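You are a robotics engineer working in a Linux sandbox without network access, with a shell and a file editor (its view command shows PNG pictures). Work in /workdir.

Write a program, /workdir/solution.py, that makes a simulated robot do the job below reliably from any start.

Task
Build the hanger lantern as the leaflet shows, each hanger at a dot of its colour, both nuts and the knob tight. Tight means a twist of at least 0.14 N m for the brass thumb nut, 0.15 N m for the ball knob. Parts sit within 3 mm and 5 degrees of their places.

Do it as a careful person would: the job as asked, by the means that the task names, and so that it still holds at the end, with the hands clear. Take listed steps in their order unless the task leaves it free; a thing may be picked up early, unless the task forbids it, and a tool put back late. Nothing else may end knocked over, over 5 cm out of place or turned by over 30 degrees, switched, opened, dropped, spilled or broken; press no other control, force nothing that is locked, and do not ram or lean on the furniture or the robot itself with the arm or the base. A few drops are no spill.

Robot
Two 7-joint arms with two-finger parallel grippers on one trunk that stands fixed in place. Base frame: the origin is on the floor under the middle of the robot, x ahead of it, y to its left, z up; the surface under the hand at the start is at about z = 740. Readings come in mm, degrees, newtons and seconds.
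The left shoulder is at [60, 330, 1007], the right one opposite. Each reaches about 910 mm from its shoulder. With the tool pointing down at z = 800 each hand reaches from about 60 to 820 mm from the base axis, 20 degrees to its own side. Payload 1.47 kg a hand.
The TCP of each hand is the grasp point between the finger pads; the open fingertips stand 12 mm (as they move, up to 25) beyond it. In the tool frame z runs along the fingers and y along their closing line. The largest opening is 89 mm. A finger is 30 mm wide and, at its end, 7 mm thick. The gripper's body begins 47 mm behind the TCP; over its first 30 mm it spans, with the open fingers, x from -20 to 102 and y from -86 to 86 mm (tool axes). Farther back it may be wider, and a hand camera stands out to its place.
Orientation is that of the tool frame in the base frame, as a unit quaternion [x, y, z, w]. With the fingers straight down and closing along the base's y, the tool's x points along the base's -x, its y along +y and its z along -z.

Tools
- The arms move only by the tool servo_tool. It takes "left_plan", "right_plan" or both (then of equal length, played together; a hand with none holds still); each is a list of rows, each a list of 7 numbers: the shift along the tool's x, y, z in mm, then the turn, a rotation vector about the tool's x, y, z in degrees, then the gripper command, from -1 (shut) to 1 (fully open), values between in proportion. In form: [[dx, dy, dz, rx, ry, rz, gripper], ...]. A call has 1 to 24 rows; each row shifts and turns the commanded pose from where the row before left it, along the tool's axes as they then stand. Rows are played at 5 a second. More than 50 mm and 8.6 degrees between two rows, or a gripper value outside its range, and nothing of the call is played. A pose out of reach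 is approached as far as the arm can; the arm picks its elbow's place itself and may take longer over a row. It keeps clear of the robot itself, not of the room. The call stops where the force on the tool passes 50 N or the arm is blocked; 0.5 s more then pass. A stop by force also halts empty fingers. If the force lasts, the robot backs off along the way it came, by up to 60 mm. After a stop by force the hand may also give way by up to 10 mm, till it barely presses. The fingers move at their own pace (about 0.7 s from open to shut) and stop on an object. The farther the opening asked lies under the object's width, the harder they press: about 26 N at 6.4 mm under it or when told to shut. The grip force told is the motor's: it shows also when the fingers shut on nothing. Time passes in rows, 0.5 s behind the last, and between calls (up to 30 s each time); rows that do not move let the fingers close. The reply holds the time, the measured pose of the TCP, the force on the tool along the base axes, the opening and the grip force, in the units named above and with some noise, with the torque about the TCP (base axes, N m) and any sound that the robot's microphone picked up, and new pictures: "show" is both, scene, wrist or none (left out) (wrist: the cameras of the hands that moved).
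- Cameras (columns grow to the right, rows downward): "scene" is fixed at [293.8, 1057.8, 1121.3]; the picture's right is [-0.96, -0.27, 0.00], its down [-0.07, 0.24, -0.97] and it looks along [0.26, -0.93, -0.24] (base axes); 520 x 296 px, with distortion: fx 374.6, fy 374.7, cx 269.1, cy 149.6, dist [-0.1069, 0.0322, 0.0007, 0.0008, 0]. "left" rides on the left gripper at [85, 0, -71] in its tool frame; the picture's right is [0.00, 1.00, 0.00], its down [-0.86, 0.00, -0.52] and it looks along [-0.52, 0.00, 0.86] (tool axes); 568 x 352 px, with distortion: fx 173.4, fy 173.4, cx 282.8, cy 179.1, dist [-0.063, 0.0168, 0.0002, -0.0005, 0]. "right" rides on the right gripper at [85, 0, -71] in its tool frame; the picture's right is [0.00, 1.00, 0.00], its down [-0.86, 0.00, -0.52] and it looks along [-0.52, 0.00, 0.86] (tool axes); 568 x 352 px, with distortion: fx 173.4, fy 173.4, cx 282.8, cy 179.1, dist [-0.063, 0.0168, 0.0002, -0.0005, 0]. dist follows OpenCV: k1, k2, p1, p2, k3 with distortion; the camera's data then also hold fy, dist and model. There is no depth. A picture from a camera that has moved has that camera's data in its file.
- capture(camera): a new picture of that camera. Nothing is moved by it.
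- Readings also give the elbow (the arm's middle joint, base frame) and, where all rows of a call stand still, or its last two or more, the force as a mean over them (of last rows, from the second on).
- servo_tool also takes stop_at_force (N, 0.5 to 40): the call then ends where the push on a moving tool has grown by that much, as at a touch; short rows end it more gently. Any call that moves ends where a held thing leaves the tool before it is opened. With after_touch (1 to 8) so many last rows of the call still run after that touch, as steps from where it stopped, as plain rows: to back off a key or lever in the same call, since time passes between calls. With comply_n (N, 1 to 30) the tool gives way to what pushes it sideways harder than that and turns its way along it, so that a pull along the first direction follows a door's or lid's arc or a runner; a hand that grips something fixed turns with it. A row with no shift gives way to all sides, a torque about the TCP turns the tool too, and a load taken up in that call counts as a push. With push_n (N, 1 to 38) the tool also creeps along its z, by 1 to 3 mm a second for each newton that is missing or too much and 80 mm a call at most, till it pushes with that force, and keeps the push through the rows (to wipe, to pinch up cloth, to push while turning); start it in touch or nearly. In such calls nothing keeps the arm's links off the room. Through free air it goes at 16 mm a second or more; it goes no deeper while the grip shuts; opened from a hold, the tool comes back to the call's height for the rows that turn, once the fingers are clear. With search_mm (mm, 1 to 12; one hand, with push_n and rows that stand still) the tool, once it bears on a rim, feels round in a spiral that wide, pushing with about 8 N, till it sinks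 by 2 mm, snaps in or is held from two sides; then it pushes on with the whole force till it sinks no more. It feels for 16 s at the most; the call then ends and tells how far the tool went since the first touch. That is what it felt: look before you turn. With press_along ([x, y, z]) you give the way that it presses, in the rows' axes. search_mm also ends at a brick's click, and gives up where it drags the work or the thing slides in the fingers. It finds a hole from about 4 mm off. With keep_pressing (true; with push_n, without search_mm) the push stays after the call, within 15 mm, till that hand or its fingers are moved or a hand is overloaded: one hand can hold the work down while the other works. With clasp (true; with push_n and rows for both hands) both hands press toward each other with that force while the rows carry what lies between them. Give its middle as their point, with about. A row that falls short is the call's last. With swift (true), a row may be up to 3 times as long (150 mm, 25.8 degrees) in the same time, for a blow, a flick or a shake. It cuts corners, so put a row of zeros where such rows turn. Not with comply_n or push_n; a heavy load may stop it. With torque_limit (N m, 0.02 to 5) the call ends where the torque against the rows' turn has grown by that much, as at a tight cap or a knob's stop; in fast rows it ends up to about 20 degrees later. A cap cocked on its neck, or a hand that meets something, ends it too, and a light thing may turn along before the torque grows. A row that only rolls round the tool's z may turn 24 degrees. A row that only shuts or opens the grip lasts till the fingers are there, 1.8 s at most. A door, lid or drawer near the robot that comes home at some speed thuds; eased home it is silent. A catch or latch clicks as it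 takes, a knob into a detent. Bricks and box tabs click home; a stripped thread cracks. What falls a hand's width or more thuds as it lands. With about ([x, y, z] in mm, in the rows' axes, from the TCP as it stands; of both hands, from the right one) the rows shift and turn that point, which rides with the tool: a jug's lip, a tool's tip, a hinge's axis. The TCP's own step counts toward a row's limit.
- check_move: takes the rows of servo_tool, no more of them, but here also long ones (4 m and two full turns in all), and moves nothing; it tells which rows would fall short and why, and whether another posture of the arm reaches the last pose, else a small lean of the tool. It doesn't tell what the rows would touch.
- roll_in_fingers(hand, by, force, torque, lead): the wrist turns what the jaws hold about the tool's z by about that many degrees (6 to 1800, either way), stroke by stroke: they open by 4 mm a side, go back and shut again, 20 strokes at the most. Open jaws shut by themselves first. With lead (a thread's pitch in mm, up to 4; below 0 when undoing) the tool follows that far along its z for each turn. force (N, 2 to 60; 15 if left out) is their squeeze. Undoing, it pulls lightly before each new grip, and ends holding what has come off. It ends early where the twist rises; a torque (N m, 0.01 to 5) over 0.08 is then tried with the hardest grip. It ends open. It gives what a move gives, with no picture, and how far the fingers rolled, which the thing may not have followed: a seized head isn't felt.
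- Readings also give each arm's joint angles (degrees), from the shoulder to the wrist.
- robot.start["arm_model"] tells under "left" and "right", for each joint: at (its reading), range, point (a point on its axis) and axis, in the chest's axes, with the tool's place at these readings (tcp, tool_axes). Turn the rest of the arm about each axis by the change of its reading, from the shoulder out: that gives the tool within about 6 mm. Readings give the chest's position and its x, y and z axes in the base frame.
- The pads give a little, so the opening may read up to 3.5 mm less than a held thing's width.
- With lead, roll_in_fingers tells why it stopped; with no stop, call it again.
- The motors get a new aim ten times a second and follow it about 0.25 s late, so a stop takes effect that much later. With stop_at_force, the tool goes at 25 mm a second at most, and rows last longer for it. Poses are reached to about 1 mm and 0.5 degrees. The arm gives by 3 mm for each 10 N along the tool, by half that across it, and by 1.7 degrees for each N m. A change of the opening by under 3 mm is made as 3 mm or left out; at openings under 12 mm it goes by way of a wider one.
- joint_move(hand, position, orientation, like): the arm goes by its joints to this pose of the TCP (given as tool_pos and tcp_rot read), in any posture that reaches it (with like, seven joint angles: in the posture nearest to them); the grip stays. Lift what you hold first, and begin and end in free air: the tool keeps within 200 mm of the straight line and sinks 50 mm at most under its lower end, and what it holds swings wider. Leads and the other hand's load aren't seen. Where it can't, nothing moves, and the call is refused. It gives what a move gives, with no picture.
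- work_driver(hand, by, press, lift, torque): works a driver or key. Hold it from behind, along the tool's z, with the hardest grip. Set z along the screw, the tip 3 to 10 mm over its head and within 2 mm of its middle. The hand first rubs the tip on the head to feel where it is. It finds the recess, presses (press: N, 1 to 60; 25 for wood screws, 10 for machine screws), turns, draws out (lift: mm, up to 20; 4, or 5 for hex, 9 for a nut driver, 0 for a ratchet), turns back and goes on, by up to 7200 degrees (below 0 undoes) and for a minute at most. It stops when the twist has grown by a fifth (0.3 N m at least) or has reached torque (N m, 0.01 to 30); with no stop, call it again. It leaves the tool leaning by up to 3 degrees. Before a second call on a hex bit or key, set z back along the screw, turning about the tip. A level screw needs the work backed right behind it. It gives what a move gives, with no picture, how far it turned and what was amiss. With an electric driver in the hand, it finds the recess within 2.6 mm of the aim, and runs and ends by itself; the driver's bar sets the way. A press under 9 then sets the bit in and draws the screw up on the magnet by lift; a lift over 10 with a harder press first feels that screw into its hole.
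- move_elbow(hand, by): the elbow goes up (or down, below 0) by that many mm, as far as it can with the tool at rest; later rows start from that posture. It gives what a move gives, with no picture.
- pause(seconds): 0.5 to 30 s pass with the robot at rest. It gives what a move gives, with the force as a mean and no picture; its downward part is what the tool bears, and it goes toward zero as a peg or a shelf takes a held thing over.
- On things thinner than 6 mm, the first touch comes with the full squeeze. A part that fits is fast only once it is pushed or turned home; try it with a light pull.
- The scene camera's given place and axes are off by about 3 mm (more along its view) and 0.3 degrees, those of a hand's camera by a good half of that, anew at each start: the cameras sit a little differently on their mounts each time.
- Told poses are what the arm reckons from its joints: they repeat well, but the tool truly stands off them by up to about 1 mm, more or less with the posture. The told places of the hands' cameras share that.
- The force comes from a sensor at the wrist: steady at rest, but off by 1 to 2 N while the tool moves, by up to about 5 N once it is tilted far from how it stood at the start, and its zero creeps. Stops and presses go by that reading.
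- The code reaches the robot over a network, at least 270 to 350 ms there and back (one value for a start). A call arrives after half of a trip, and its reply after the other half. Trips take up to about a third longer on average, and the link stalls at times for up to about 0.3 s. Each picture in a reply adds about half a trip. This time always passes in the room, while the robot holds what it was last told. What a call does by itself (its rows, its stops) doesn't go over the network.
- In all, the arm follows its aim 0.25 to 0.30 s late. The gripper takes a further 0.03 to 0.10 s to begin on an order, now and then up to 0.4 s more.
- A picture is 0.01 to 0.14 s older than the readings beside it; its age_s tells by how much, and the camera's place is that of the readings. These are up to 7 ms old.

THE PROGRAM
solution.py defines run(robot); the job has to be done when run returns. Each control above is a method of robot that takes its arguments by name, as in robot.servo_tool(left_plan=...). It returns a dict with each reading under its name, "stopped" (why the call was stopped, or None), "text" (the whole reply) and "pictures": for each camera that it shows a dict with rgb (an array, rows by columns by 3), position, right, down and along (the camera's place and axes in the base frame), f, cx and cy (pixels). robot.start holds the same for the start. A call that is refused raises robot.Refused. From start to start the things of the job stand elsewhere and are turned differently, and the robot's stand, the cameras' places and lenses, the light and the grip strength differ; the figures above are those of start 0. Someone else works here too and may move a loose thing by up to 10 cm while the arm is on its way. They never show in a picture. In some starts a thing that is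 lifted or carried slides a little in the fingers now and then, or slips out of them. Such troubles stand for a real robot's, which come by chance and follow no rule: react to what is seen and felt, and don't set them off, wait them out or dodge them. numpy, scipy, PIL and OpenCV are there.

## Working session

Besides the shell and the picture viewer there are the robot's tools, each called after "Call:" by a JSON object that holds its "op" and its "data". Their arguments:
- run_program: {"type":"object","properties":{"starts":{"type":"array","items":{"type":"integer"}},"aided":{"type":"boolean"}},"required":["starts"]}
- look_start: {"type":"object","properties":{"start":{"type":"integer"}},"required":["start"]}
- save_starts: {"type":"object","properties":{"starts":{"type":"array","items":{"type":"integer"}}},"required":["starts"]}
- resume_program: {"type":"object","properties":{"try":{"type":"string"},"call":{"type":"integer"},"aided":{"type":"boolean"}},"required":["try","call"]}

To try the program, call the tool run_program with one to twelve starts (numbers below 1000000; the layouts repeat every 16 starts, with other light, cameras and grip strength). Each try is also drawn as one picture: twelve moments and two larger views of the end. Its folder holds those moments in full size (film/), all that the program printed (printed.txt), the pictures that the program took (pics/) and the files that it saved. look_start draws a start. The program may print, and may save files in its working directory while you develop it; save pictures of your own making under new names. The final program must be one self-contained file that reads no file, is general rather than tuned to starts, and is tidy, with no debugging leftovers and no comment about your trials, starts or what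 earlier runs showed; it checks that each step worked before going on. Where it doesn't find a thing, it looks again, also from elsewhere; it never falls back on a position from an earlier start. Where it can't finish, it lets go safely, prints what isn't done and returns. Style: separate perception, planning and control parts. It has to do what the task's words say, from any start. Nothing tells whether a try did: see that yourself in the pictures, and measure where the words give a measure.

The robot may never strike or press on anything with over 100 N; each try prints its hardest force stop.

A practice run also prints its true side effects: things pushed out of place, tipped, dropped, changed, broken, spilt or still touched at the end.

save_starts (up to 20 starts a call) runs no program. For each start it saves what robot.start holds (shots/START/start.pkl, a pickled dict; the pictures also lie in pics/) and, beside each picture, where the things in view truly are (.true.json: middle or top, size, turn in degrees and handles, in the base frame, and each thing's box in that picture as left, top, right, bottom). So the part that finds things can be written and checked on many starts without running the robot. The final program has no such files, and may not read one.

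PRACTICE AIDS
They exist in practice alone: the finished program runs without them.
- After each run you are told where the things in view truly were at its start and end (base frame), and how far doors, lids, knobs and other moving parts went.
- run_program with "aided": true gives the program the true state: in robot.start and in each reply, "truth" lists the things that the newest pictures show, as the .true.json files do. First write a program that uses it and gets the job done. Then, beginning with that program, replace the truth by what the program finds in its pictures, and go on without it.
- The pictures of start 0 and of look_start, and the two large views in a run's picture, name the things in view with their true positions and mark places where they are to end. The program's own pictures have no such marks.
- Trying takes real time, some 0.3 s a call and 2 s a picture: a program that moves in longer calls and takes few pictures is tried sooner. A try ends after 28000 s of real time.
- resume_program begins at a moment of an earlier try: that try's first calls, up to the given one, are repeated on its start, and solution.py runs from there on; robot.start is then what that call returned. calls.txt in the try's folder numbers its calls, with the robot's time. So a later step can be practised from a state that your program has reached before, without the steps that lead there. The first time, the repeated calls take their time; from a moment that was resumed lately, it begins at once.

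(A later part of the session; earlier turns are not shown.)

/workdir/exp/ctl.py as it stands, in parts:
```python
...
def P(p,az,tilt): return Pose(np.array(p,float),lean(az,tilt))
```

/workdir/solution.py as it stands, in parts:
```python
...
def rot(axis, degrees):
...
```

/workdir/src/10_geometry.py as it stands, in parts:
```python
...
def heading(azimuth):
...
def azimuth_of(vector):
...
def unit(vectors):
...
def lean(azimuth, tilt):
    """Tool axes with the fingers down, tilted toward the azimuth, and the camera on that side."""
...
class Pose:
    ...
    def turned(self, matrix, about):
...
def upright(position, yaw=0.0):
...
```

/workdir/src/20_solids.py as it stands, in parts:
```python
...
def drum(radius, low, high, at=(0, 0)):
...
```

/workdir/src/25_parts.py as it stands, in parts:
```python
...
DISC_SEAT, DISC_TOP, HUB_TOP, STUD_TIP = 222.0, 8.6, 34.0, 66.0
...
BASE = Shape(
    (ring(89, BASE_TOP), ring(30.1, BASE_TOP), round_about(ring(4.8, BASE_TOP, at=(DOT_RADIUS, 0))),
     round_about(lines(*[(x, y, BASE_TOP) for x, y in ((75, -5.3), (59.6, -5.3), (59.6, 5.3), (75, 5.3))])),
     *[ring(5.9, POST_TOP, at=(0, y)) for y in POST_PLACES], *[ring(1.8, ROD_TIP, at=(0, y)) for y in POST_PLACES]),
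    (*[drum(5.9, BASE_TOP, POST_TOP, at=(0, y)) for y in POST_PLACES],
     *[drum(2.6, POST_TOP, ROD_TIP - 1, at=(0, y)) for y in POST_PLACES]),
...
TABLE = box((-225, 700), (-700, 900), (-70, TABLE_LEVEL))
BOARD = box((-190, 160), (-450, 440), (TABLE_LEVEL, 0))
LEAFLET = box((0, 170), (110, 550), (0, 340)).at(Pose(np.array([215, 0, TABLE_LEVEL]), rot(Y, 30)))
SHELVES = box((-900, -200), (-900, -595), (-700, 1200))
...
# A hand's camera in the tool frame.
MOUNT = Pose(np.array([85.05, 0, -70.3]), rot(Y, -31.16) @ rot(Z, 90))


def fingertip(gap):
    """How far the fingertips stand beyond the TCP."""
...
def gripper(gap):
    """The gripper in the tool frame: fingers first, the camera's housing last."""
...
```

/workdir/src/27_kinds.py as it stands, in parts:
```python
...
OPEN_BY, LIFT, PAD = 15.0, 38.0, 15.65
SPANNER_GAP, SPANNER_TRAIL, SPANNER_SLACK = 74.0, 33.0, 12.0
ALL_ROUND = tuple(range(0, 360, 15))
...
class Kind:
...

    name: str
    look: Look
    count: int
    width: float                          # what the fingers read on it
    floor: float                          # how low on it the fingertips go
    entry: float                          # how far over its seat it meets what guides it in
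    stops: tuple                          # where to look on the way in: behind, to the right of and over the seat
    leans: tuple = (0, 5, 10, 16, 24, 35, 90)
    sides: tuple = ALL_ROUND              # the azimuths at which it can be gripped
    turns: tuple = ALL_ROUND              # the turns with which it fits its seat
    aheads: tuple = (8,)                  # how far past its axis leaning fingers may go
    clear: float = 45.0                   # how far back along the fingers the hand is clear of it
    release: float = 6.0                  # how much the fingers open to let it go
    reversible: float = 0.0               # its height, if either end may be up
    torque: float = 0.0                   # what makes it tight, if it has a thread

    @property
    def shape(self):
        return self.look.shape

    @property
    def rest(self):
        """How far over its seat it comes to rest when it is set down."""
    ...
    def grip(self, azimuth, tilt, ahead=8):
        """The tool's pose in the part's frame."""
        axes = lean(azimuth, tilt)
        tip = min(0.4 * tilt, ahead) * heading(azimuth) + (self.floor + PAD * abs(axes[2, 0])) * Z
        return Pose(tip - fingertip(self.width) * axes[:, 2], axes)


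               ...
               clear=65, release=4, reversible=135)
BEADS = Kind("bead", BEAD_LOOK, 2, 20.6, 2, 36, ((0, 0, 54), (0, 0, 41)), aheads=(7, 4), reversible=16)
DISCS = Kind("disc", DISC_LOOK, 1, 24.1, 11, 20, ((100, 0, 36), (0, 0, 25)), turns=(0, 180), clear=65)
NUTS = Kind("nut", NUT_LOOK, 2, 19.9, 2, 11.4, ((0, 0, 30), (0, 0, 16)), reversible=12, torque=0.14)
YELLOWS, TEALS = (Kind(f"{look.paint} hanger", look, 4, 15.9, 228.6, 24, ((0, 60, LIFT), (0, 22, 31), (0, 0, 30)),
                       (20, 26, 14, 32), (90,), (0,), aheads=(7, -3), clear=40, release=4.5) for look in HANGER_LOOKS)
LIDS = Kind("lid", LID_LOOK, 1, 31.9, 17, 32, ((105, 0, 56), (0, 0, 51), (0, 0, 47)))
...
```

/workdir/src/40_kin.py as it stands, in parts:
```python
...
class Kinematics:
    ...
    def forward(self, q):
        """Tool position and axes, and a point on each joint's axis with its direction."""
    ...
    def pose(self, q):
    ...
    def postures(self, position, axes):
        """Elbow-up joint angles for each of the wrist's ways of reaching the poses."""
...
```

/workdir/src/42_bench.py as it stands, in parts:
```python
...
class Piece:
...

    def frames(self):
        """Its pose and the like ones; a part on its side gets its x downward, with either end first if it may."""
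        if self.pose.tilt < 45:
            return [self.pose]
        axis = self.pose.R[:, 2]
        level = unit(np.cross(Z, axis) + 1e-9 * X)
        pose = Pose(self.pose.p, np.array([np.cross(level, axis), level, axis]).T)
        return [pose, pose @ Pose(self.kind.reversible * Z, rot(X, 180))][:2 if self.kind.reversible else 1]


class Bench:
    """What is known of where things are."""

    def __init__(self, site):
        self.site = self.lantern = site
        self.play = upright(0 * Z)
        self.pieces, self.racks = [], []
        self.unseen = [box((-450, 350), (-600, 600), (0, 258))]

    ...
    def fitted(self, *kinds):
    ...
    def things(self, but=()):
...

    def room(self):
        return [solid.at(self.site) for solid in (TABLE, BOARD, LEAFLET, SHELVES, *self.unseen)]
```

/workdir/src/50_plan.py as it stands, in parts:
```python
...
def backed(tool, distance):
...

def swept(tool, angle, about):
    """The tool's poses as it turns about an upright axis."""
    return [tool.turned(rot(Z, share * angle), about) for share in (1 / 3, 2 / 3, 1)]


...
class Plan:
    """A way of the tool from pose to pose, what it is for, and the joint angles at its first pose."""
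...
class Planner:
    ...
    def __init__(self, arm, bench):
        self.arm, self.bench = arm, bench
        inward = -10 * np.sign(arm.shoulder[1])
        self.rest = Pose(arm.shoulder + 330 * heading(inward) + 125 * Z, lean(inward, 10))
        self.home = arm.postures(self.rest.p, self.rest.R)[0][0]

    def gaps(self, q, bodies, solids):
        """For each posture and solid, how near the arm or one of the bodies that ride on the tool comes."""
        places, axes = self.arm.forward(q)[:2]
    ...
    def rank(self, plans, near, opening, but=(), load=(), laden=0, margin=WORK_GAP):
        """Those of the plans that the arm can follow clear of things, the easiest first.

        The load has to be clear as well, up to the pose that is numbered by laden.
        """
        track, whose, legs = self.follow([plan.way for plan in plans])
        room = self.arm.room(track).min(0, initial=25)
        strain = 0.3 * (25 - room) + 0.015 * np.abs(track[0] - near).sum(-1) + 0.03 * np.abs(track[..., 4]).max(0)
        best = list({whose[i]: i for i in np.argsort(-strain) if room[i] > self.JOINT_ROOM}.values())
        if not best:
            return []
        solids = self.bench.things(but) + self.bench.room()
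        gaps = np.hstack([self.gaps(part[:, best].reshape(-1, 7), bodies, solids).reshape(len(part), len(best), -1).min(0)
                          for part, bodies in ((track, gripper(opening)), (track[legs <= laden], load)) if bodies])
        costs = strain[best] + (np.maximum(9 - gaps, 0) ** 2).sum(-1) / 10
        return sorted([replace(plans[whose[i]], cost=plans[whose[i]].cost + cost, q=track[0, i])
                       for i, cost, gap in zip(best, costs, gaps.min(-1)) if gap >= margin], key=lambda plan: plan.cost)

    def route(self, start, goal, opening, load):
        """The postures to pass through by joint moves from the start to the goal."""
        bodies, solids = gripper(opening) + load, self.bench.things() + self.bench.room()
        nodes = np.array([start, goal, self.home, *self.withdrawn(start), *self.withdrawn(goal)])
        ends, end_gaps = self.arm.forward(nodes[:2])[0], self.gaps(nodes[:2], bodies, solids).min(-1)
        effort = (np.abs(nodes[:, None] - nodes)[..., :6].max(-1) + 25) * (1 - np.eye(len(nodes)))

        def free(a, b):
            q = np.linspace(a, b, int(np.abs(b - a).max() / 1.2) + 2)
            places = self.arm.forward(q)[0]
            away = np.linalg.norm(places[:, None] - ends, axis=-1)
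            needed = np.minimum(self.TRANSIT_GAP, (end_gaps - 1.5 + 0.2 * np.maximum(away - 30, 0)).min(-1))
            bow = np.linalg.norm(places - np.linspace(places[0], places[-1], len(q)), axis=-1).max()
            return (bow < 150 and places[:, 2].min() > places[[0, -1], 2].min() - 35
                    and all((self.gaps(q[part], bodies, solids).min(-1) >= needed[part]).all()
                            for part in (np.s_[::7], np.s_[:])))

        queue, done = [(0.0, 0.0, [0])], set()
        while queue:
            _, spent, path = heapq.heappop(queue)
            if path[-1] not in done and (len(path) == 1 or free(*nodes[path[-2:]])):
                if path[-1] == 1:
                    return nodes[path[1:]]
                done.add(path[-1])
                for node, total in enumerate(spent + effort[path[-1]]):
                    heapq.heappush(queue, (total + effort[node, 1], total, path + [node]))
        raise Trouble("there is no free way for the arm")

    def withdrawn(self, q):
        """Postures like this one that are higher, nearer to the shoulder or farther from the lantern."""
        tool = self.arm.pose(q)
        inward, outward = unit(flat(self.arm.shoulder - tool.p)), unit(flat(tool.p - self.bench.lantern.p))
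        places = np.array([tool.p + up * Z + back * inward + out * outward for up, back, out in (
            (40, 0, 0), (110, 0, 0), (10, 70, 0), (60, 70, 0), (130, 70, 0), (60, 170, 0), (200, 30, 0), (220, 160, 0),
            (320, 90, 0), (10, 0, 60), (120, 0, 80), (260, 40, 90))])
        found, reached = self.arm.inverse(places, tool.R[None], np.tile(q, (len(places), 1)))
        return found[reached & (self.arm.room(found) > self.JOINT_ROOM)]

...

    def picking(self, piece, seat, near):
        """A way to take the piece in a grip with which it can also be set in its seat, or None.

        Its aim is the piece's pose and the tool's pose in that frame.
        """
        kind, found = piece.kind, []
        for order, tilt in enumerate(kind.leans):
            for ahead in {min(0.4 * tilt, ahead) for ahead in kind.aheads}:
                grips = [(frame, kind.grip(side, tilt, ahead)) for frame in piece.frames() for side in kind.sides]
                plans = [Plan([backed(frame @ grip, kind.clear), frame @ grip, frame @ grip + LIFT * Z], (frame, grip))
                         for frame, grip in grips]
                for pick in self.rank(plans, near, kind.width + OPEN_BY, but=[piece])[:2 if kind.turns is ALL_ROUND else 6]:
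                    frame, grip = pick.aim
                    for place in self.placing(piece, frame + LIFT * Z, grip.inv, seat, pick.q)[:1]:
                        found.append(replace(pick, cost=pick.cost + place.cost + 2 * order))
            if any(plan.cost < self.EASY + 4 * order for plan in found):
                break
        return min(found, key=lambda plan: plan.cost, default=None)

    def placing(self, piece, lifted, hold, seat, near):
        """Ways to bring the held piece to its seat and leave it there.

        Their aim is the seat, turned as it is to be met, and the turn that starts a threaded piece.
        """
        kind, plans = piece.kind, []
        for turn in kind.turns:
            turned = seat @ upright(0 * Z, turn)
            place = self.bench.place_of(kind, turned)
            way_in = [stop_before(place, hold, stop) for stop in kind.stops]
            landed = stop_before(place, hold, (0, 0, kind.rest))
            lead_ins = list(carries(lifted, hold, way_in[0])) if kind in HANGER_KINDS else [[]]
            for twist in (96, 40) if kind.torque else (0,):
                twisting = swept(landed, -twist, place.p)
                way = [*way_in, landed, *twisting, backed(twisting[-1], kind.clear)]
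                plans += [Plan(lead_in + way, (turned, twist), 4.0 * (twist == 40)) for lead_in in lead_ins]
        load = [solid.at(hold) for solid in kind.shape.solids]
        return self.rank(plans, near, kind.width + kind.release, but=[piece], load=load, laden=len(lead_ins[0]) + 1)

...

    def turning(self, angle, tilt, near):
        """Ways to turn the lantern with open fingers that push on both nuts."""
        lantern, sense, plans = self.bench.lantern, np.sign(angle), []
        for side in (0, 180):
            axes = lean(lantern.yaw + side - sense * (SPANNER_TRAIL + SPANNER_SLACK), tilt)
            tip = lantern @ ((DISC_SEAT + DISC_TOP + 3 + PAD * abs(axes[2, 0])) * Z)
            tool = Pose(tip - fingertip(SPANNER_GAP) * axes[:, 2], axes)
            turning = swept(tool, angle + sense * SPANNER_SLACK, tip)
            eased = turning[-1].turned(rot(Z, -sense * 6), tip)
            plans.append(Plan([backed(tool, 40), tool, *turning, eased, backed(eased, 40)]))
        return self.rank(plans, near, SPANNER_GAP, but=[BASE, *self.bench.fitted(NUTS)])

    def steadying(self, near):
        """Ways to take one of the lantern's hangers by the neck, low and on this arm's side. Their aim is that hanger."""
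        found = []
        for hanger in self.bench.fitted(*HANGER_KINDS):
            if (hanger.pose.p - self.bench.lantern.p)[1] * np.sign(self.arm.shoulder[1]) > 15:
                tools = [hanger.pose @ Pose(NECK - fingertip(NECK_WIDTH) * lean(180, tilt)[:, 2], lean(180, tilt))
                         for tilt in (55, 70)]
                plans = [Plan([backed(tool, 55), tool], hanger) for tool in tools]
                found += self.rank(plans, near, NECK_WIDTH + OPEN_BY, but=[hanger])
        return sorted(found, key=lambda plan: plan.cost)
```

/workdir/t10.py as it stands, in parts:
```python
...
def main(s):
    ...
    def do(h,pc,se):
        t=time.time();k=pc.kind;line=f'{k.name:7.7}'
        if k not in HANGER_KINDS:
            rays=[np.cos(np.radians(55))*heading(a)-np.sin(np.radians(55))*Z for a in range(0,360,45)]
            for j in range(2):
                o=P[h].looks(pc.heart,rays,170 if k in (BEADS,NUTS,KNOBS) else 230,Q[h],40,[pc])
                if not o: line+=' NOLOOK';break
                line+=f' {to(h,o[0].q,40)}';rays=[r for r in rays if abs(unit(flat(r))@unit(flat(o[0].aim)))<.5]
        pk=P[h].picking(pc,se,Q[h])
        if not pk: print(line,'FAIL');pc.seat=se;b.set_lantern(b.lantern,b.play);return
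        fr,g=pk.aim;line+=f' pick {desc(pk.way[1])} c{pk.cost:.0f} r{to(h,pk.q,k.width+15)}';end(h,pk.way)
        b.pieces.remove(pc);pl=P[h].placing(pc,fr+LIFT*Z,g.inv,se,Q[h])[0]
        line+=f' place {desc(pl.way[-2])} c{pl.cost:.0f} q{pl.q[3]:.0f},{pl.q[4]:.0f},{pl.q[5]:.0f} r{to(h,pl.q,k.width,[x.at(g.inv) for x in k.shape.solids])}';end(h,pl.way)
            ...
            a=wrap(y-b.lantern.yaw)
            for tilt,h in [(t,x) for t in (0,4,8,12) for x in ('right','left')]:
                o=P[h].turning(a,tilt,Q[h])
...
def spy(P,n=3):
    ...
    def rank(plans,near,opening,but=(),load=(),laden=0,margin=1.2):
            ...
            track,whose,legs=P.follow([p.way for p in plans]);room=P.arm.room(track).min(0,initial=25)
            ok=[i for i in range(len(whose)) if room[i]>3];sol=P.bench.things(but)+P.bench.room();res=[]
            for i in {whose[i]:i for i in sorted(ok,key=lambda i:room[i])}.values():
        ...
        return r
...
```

```bash
cd /workdir && python - <<'E'
p='src/27_kinds.py';s=open(p).read()
s=s.replace("tip = min(0.4 * tilt, ahead)","tip = np.clip(0.4 * tilt, -8, ahead)")
s=s.replace("leans: tuple = (0, 5, 10, 16, 24, 35, 90)","leans: tuple = (0, 5, 10, 16, 24, 35)")
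s=s.replace(", aheads=(7, 4), reversible=16)",", reversible=16)")
s=s.replace("    reversible: float = 0.0 ","    shy: float = 0.0                      # how far the hand moves to its right meanwhile\n    reversible: float = 0.0 ")
s=s.replace("release=4.5)","release=4.5, shy=2)")
open(p,'w').write(s)
p='src/42_bench.py';s=open(p).read()
a=s.index("    def frames(self):");b=s.index("class Bench")
s=s[:a]+'''    def grips(self, tilt, ahead):
        """Pairs of its pose, with either end up if it lies on its side, and the tool's pose in that frame."""
        kind = self.kind
        if self.pose.tilt < 45:
            return [(self.pose, kind.grip(side, tilt, ahead)) for side in kind.sides]
        ends = [self.pose] + [self.pose @ Pose(kind.reversible * Z, rot(X, 180))] * bool(kind.reversible)
        middle = (kind.floor + 6) * Z
        return [(end, end.inv @ upright(end @ middle - middle, azimuth_of(end.R[:, 2])) @ kind.grip(side, way * tilt))
                for end in ends for side in (0, 180) for way in (1, -1)]


'''+s[b:]
s=s.replace("        self.pieces, self.racks = [], []\n","        self.pieces, self.racks, self.parked = [], [], {}\n")
s=s.replace('''    def room(self):
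        return [solid.at(self.site) for solid in (TABLE, BOARD, LEAFLET, SHELVES, *self.unseen)]''','''    def obstacles(self, arm, but=()):
        """All that is in an arm's way, with the other arm where it rests."""
        room = [solid.at(self.site) for solid in (TABLE, BOARD, LEAFLET, SHELVES, *self.unseen)]
        return self.things(but) + room + sum((body for other, body in self.parked.items() if other is not arm), [])''')
open(p,'w').write(s)
p='src/50_plan.py';s=open(p).read()
s=s.replace("self.bench.things(but) + self.bench.room()","self.bench.obstacles(self.arm, but)").replace("self.bench.things() + self.bench.room()","self.bench.obstacles(self.arm)")
s=s.replace('''        self.rest = Pose(arm.shoulder + 330 * heading(inward) + 125 * Z, lean(inward, 10))
        self.home = arm.postures(self.rest.p, self.rest.R)[0][0]
''','''        rest = Pose(arm.shoulder + 330 * heading(inward) + 125 * Z, lean(inward, 10))
        self.home = arm.postures(rest.p, rest.R)[0][0]
        links = [drum(arm.GIRTH, z - arm.GIRTH, z + arm.GIRTH, at=(x, y)) for x, y, z in arm.links(self.home)]
        bench.parked[arm] = links + [solid.at(rest) for solid in gripper(FULLY_OPEN)]
''')
s=s.replace('''def swept(tool, angle, about):
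    """The tool's poses as it turns about an upright axis."""
    return [tool.turned(rot(Z, share * angle), about)''','''def swept(tool, angle, about, axis=Z):
    """The tool's poses as it turns about an axis."""
    return [tool.turned(rot(axis, share * angle), about)''')
s=s.replace('''            bow = np.linalg.norm(places - np.linspace(places[0], places[-1], len(q)), axis=-1).max()
            return (bow < 150 and places[:, 2].min() > places[[0, -1], 2].min() - 35
                    and all((self.gaps(q[part], bodies, solids).min(-1) >= needed[part]).all()
                            for part in (np.s_[::7], np.s_[:])))
''','''            return all((self.gaps(q[part], bodies, solids).min(-1) >= needed[part]).all()
                       for part in (np.s_[::7], np.s_[:]))
''')
s=s.replace("                    return nodes[path[1:]]\n","                    return [q for a, b in zip(nodes[path], nodes[path[1:]]) for q in self.split(a, b)]\n")
s=s.replace('''    def withdrawn(self''','''    def split(self, start, goal):
        """A joint move in pieces, none of which bows out or sags much."""
        places = self.arm.forward(np.linspace(start, goal, 15))[0]
        bow = np.linalg.norm(places - np.linspace(places[0], places[-1], 15), axis=-1).max()
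        if bow < 140 and places[:, 2].min() > places[[0, -1], 2].min() - 30:
            return [goal]
        return self.split(start, (start + goal) / 2) + self.split((start + goal) / 2, goal)

    def withdrawn(self''')
s=s.replace('''            for ahead in {min(0.4 * tilt, ahead) for ahead in kind.aheads}:
                grips = [(frame, kind.grip(side, tilt, ahead)) for frame in piece.frames() for side in kind.sides]
''','''            for ahead in kind.aheads:
''').replace("for frame, grip in grips]","for frame, grip in piece.grips(tilt, ahead)]")
s=s.replace("    def picking(self, piece, seat, near):","    def picking(self, piece, seat):")
s=s.replace('''                for pick in self.rank(plans, near, kind.width + OPEN_BY, but=[piece])[:2 if kind.turns is ALL_ROUND else 6]:
''','''                for pick in self.rank(plans, self.home, kind.width + OPEN_BY, but=[piece])[:4]:
''')
s=s.replace("        return self.rank(plans, near, kind.width + kind.release, but=[piece], load=load,","        opening = kind.width + kind.release - 2 * kind.shy\n        return self.rank(plans, near, opening, but=[piece], load=load,")
a=s.index("    def turning(");b=s.index("    def steadying(")
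s=s[:a]+'''    def turning(self, angle, tilt, near):
        """Ways to turn the lantern with open fingers that push on both nuts. The tool tilts away from the shoulder."""
        lantern, sense, plans = self.bench.lantern, np.sign(angle), []
        slope = rot(unit(np.cross(lantern.p - self.arm.shoulder, Z)), tilt)
        tip = lantern @ ((DISC_SEAT + DISC_TOP + 3 + 0.85 * tilt) * Z)
        for side in (0, 180):
            axes = slope @ lean(lantern.yaw + side - sense * (SPANNER_TRAIL + SPANNER_SLACK), 0)
            tool = Pose(tip - fingertip(SPANNER_GAP) * axes[:, 2], axes)
            turning = swept(tool, angle + sense * SPANNER_SLACK, tip, slope @ Z)
            eased = swept(turning[-1], -sense * 6, tip, slope @ Z)[-1]
            plans.append(Plan([backed(tool, 36), tool, *turning, eased, backed(eased, 36)]))
        return self.rank(plans, near, SPANNER_GAP, but=[BASE, *self.bench.fitted(NUTS)])

'''+s[b:]
open(p,'w').write(s)
p='src/25_parts.py';s=open(p).read()
s=s.replace("rot(Y, -31.16) @ rot(Z, 90))\n","rot(Y, -31.16) @ rot(Z, 90))\nFULLY_OPEN = 89.0\n");open(p,'w').write(s)
p='t10.py';s=open(p).read()
s=s.replace("P[h].picking(pc,se,Q[h])","P[h].picking(pc,se)").replace("for t in (0,4,8,12) for x in ('right','left')","for t in (0,1.5,3,4.5) for x in ('right','left')")
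s=s.replace("P.bench.things(but)+P.bench.room()","P.bench.obstacles(P.arm,but)")
s=s.replace("        if not pk: print(line,'FAIL')","        if not pk:\n            h='right';pk=P[h].picking(pc,se);line+=' RIGHT'\n        if not pk: print(line,'FAIL')")
open(p,'w').write(s)
E
(python t10.py "(6,4,10)" > /tmp/a.txt &  python t10.py "(1,5,7)" > /tmp/b.txt; wait); cat /tmp/a.txt /tmp/b.txt | cut -c1-200 | sed 's/ pick az90//; s/place az-2[23]//'
```

```text
===== 6 (667.0, -46.0)
candle  1 1 pick az75 l45 c21 r1 place az-0 l45 c15 q111,-78,28 r2
sleeve  2 1 pick az-15 l78 c22 r2 place az0 l78 c18 q104,73,-61 r2
bead    3 1 pick az0 l35 c23 r1 place az-165 l-55 c7 q78,-62,56 r3
bead    2 1 pick az-35 l10 c13 r1 place az-30 l10 c3 q51,0,79 r2
disc    2 1 pick az-45 l16 c13 r1 place az-45 l16 c3 q90,5,60 r2
nut     2 1 pick az-60 l35 c38 r2 place az-25 l35 c17 q56,-32,66 r3 screw right (150, 0, 120) c12
nut     2 1 pick az-15 l10 c23 r1 place az-40 l10 c11 q46,-5,82 r2 screw left (15, 8, 96) c19
home 1
 turn 45 right l1.5 c13 r1 yellow  l20 c10 r2  l20 c6 q74,20,83 r1
 turn 90 right l1.5 c12 r2 yellow  l20 c14 r1  l20 c11 q111,21,76 r1
 turn 90 right l1.5 c12 r2 yellow  l20 c11 r2  l20 c6 q67,19,90 r1
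 turn 90 right l1.5 c12 r2 yellow  l20 c15 r1  l20 c11 q106,19,82 r1
 turn -45 right l1.5 c12 r2 teal ha l20 c10 rNOROUTE  l20 c6 q71,20,86 r1
 turn -90 right l1.5 c14 r2 teal ha l26 c14 r2  l26 c8 q108,25,82 r1
 turn -90 right l1.5 c14 r2 teal ha l20 c11 rNOROUTE  l20 c6 q60,19,94 r1
 turn -90 right l1.5 c15 r2 teal ha l26 c15 r2  l26 c8 q98,23,89 r1
home 1
lid     1 1 pick az0 l16 c14 r1 place az-30 l16 c6 q85,-1,66 r2
knob    3 1 pick az-15 l24 c19 r1 place az-70 l24 c7 q62,-1,63 r2 screw right (45, 8, 72) c8 steady az-22 l70 c5 r2
===== 4 (667.0, 104.0)
candle  1 1 pick az75 l55 c21 r2 place az-0 l55 c13 q130,-122,27 r1
sleeve  2 1 pick az0 l78 c21 r3 place az0 l78 c17 q137,52,-62 r2
bead    1 3 pick az80 l5 c14 r1 place az15 l5 c4 q48,-3,87 r2
bead    3 1 pick az-19 l0 c9 r1 place az-15 l0 c3 q56,0,88 r2
disc    2 1 pick az15 l5 c7 r1 place az15 l5 c3 q86,-4,75 r2
nut     3 1 pick az-15 l10 c19 r1 place az-85 l10 c8 q63,4,75 r3 screw left (330, 4, 96) c10
nut     3 1 pick az-15 l-0 c9 r1 place az-126 l0 c2 q56,0,88 r2 screw left (330, 0, 120) c7
home 1
 turn 45 left l0 c7 r1 yellow  l20 c10 r1  l20 c6 q71,20,79 r1
 turn 90 left l0 c7 r1 yellow  l20 c14 r1  l20 c11 q108,21,69 r1
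 turn 90 left l0 c8 r1 yellow  l20 c10 r2  l20 c6 q74,20,82 r1
 turn 90 left l0 c7 r1 yellow  l20 c14 r1  l20 c11 q111,21,74 r1
 turn -45 left l0 c7 r1 teal ha l20 c10 r2  l20 c6 q73,20,80 r1
 turn -90 left l0 c7 r1 teal ha l20 c14 r1  l20 c11 q111,21,72 r1
 turn -90 left l0 c8 r1 teal ha l20 c10 r2  l20 c6 q73,20,84 r1
 turn -90 left l0 c8 r1 teal ha l26 c14 r1  l26 c8 q110,26,79 r1
home 1
lid     1 1 pick az15 l6 c7 r1 place az-15 l5 c3 q87,-1,79 r2
knob    2 1 pick az-30 l16 c20 r2 place az-81 l16 c5 q66,-10,76 r2 screw left (15, 4, 120) c9 steady az22 l70 c6 r4
===== 10 (567.0, -46.0)
candle  1 1 pick az60 l55 c21 r1 place az0 l55 c12 q127,-94,41 r2
sleeve  2 1 pick az15 l78 c24 r3 place az-0 l78 c17 q116,80,-69 r2
bead    1 3 pick az-46 l0 c14 r1 place az-45 l0 c8 q35,0,97 r2
bead    2 2 pick az-31 l0 c8 r2 place az-30 l0 c3 q69,0,84 r2
disc    2 1 pick az-19 l0 c7 r1 place az15 l0 c5 q79,0,81 r2
nut     2 1 pick az-15 l5 c15 r1 place az-70 l5 c7 q55,-1,83 r3 screw left (330, 0, 120) c12
nut     3 1 pick az-75 l0 c10 r2 place az-141 l0 c3 q69,0,84 r2 screw left (330, 0, 120) c7
home 1
 turn 45 right l0 c7 r2 yellow  l20 c9 r2  l20 c6 q102,21,77 r1
 turn 90 right l0 c6 r2 yellow  l20 c14 r1  l20 c11 q129,20,77 r1
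 turn 90 right l0 c6 r2 yellow  l20 c10 r2  l20 c6 q97,19,82 r1
 turn 90 right l0 c6 r2 yellow  l20 c14 r1  l20 c11 q124,19,83 r1
 turn -45 right l0 c6 r2 teal ha l20 c10 r2  l20 c6 q100,20,80 r1
 turn -90 right l0 c8 r2 teal ha l20 c14 r2  l20 c11 q126,20,81 r1
 turn -90 right l0 c7 r2 teal ha l20 c10 r2  l20 c6 q92,19,86 r1
 turn -90 right l0 c8 r2 teal ha l26 c14 r2  l26 c8 q116,22,90 r1
home 1
lid     1 1 pick az-0 l-0 c7 r1 place az-30 l0 c5 q84,0,86 r2
knob    2 1 pick az-15 l5 c10 r1 place az-66 l5 c6 q44,-5,97 r2 screw right (30, 0, 120) c2 steady az-113 l55 c6 r1
===== 1 (517.0, 4.0)
candle  1 1 pick az45 l55 c22 r2 place az-0 l55 c13 q141,-96,43 r1
sleeve  2 1 pick az-75 l78 c30 r2 place az-0 l78 c22 q133,81,-72 r3
bead    1 2 pick az-28 l0 c9 r1 place az-45 l0 c3 q75,-0,82 r2
bead    2 1 pick az-33 l0 c9 r1 place az-30 l0 c3 q92,-0,77 r2
disc    2 1 pick az0 l0 c5 r1 place az0 l0 c3 q103,-0,76 r2
nut     3 1 pick az-15 l-0 c8 r1 place az-141 l0 c3 q75,-0,82 r3 screw left (330, 0, 120) c7
nut     4 1 pick az-30 l-0 c7 r2 place az-141 l0 c2 q91,-0,77 r2 screw left (330, 0, 120) c7
home 1
 turn 45 right l0 c7 r2 yellow  l20 c9 r2  l20 c6 q113,21,73 r1
 turn 90 right l0 c6 r2 yellow  l20 c13 r1  l20 c11 q137,21,76 r1
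 turn 90 right l0 c6 r2 yellow  l20 c9 r2  l20 c6 q111,20,79 r1
 turn 90 right l0 c6 r2 yellow  l20 c14 r1  l20 c11 q134,19,84 r1
 turn -45 right l0 c6 r2 teal ha l20 c9 r2  l20 c6 q113,21,76 r1
 turn -90 right l0 c8 r2 teal ha l20 c14 r2  l20 c11 q136,20,81 r1
 turn -90 right l0 c7 r2 teal ha l20 c10 r2  l20 c6 q107,19,82 r1
 turn -90 right l0 c8 r2 teal ha l26 c14 r2  l26 c8 q128,22,90 r1
home 1
lid     1 1 pick az0 l0 c4 r1 place az-45 l0 c2 q101,-0,83 r2
knob    2 1 pick az-30 l0 c4 r2 place az-141 l0 c3 q73,-0,89 r2 screw left (300, 0, 120) c1 steady az112 l55 c6 r1
===== 5 (567.0, 54.0)
candle  1 1 pick az60 l55 c21 r1 place az0 l55 c13 q142,-107,36 r1
sleeve  2 1 pick az15 l78 c25 r3 place az-0 l78 c18 q140,70,-69 r2
bead    1 3 pick az-54 l0 c9 r2 place az-60 l0 c3 q71,-0,83 r2
bead    2 1 pick az0 l-5 c16 r1 place az105 l-95 c8 q128,103,87 r2
disc    1 1 pick az35 l8 c6 r1 place az-30 l0 c3 q105,-0,76 r2
nut     2 1 pick az-15 l-0 c8 r1 place az-141 l0 c3 q71,-0,83 r3 screw left (330, 0, 120) c7
nut     3 1 pick az-15 l-0 c9 r2 place az-126 l0 c2 q86,-0,79 r2 screw left (330, 0, 120) c6
home 1
 turn 45 right l0 c8 r2 yellow  l20 c9 r2  l20 c6 q102,21,72 r1
 turn 90 right l0 c6 r2 yellow  l20 c13 r1  l20 c11 q129,21,70 r1
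 turn 90 right l0 c6 r2 yellow  l20 c9 r2  l20 c6 q102,20,77 r1
 turn 90 right l0 c6 r2 yellow  l20 c14 r1  l20 c11 q129,20,78 r1
 turn -45 right l0 c6 r2 teal ha l20 c9 r2  l20 c6 q102,21,75 r1
 turn -90 right l0 c8 r2 teal ha l20 c14 r2  l20 c11 q129,21,75 r1
 turn -90 right l0 c7 r2 teal ha l20 c10 r2  l20 c6 q100,20,80 r1
 turn -90 right l0 c8 r2 teal ha l20 c14 r2  l20 c11 q126,19,82 r1
home 1
lid     1 1 pick az0 l0 c4 r1 place az-30 l0 c2 q98,-0,83 r2
knob    2 1 pick az-30 l0 c5 r2 place az-141 l0 c3 q67,-0,90 r2 screw left (315, 0, 120) c2 steady az112 l55 c6 r1
===== 7 (567.0, 104.0)
candle  1 1 pick az75 l55 c23 r1 place az-0 l55 c14 q148,-116,33 r1
sleeve  2 1 pick az30 l78 c27 r4 place az-0 l78 c19 q150,64,-69 r2
bead    4 1 pick az-1 l0 c9 r1 place az-30 l0 c3 q80,0,80 r2
bead    2 1 pick az-36 l5 c14 r1 place az-30 l5 c2 q98,1,70 r2
disc    2 1 pick az15 l-0 c4 r1 place az15 l0 c3 q104,0,76 r2
nut     3 1 pick az-15 l-0 c8 r1 place az-141 l0 c2 q80,0,80 r3 screw left (330, 0, 120) c7
nut     2 1 pick az-15 l0 c8 r1 place az-141 l0 c2 q91,0,77 r2 screw left (330, 0, 120) c7
home 1
 turn 45 left l0 c6 r1 yellow  l20 c9 r1  l20 c6 q100,21,71 r1
 turn 90 left l0 c6 r2 yellow  l20 c13 r1  l20 c11 q127,20,67 r1
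 turn 90 left l0 c6 r1 yellow  l20 c9 r2  l20 c6 q102,21,75 r1
 turn 90 left l0 c6 r2 yellow  l20 c14 r1  l20 c11 q129,21,75 r1
 turn -45 left l0 c6 r2 teal ha l20 c9 r2  l20 c6 q102,21,72 r1
 turn -90 left l0 c6 r1 teal ha l20 c13 r1  l20 c11 q129,21,71 r1
 turn -90 left l0 c7 r2 teal ha l20 c9 r1  l20 c6 q102,20,78 r1
 turn -90 left l0 c6 r1 teal ha l20 c14 r1  l20 c11 q128,20,79 r1
home 2
lid     1 1 pick az15 l0 c4 r1 place az-15 l0 c2 q102,0,83 r2
knob    2 1 pick az-30 l0 c5 r2 place az-141 l0 c3 q76,0,88 r2 screw left (315, 0, 120) c2 steady az112 l55 c6 r1
```

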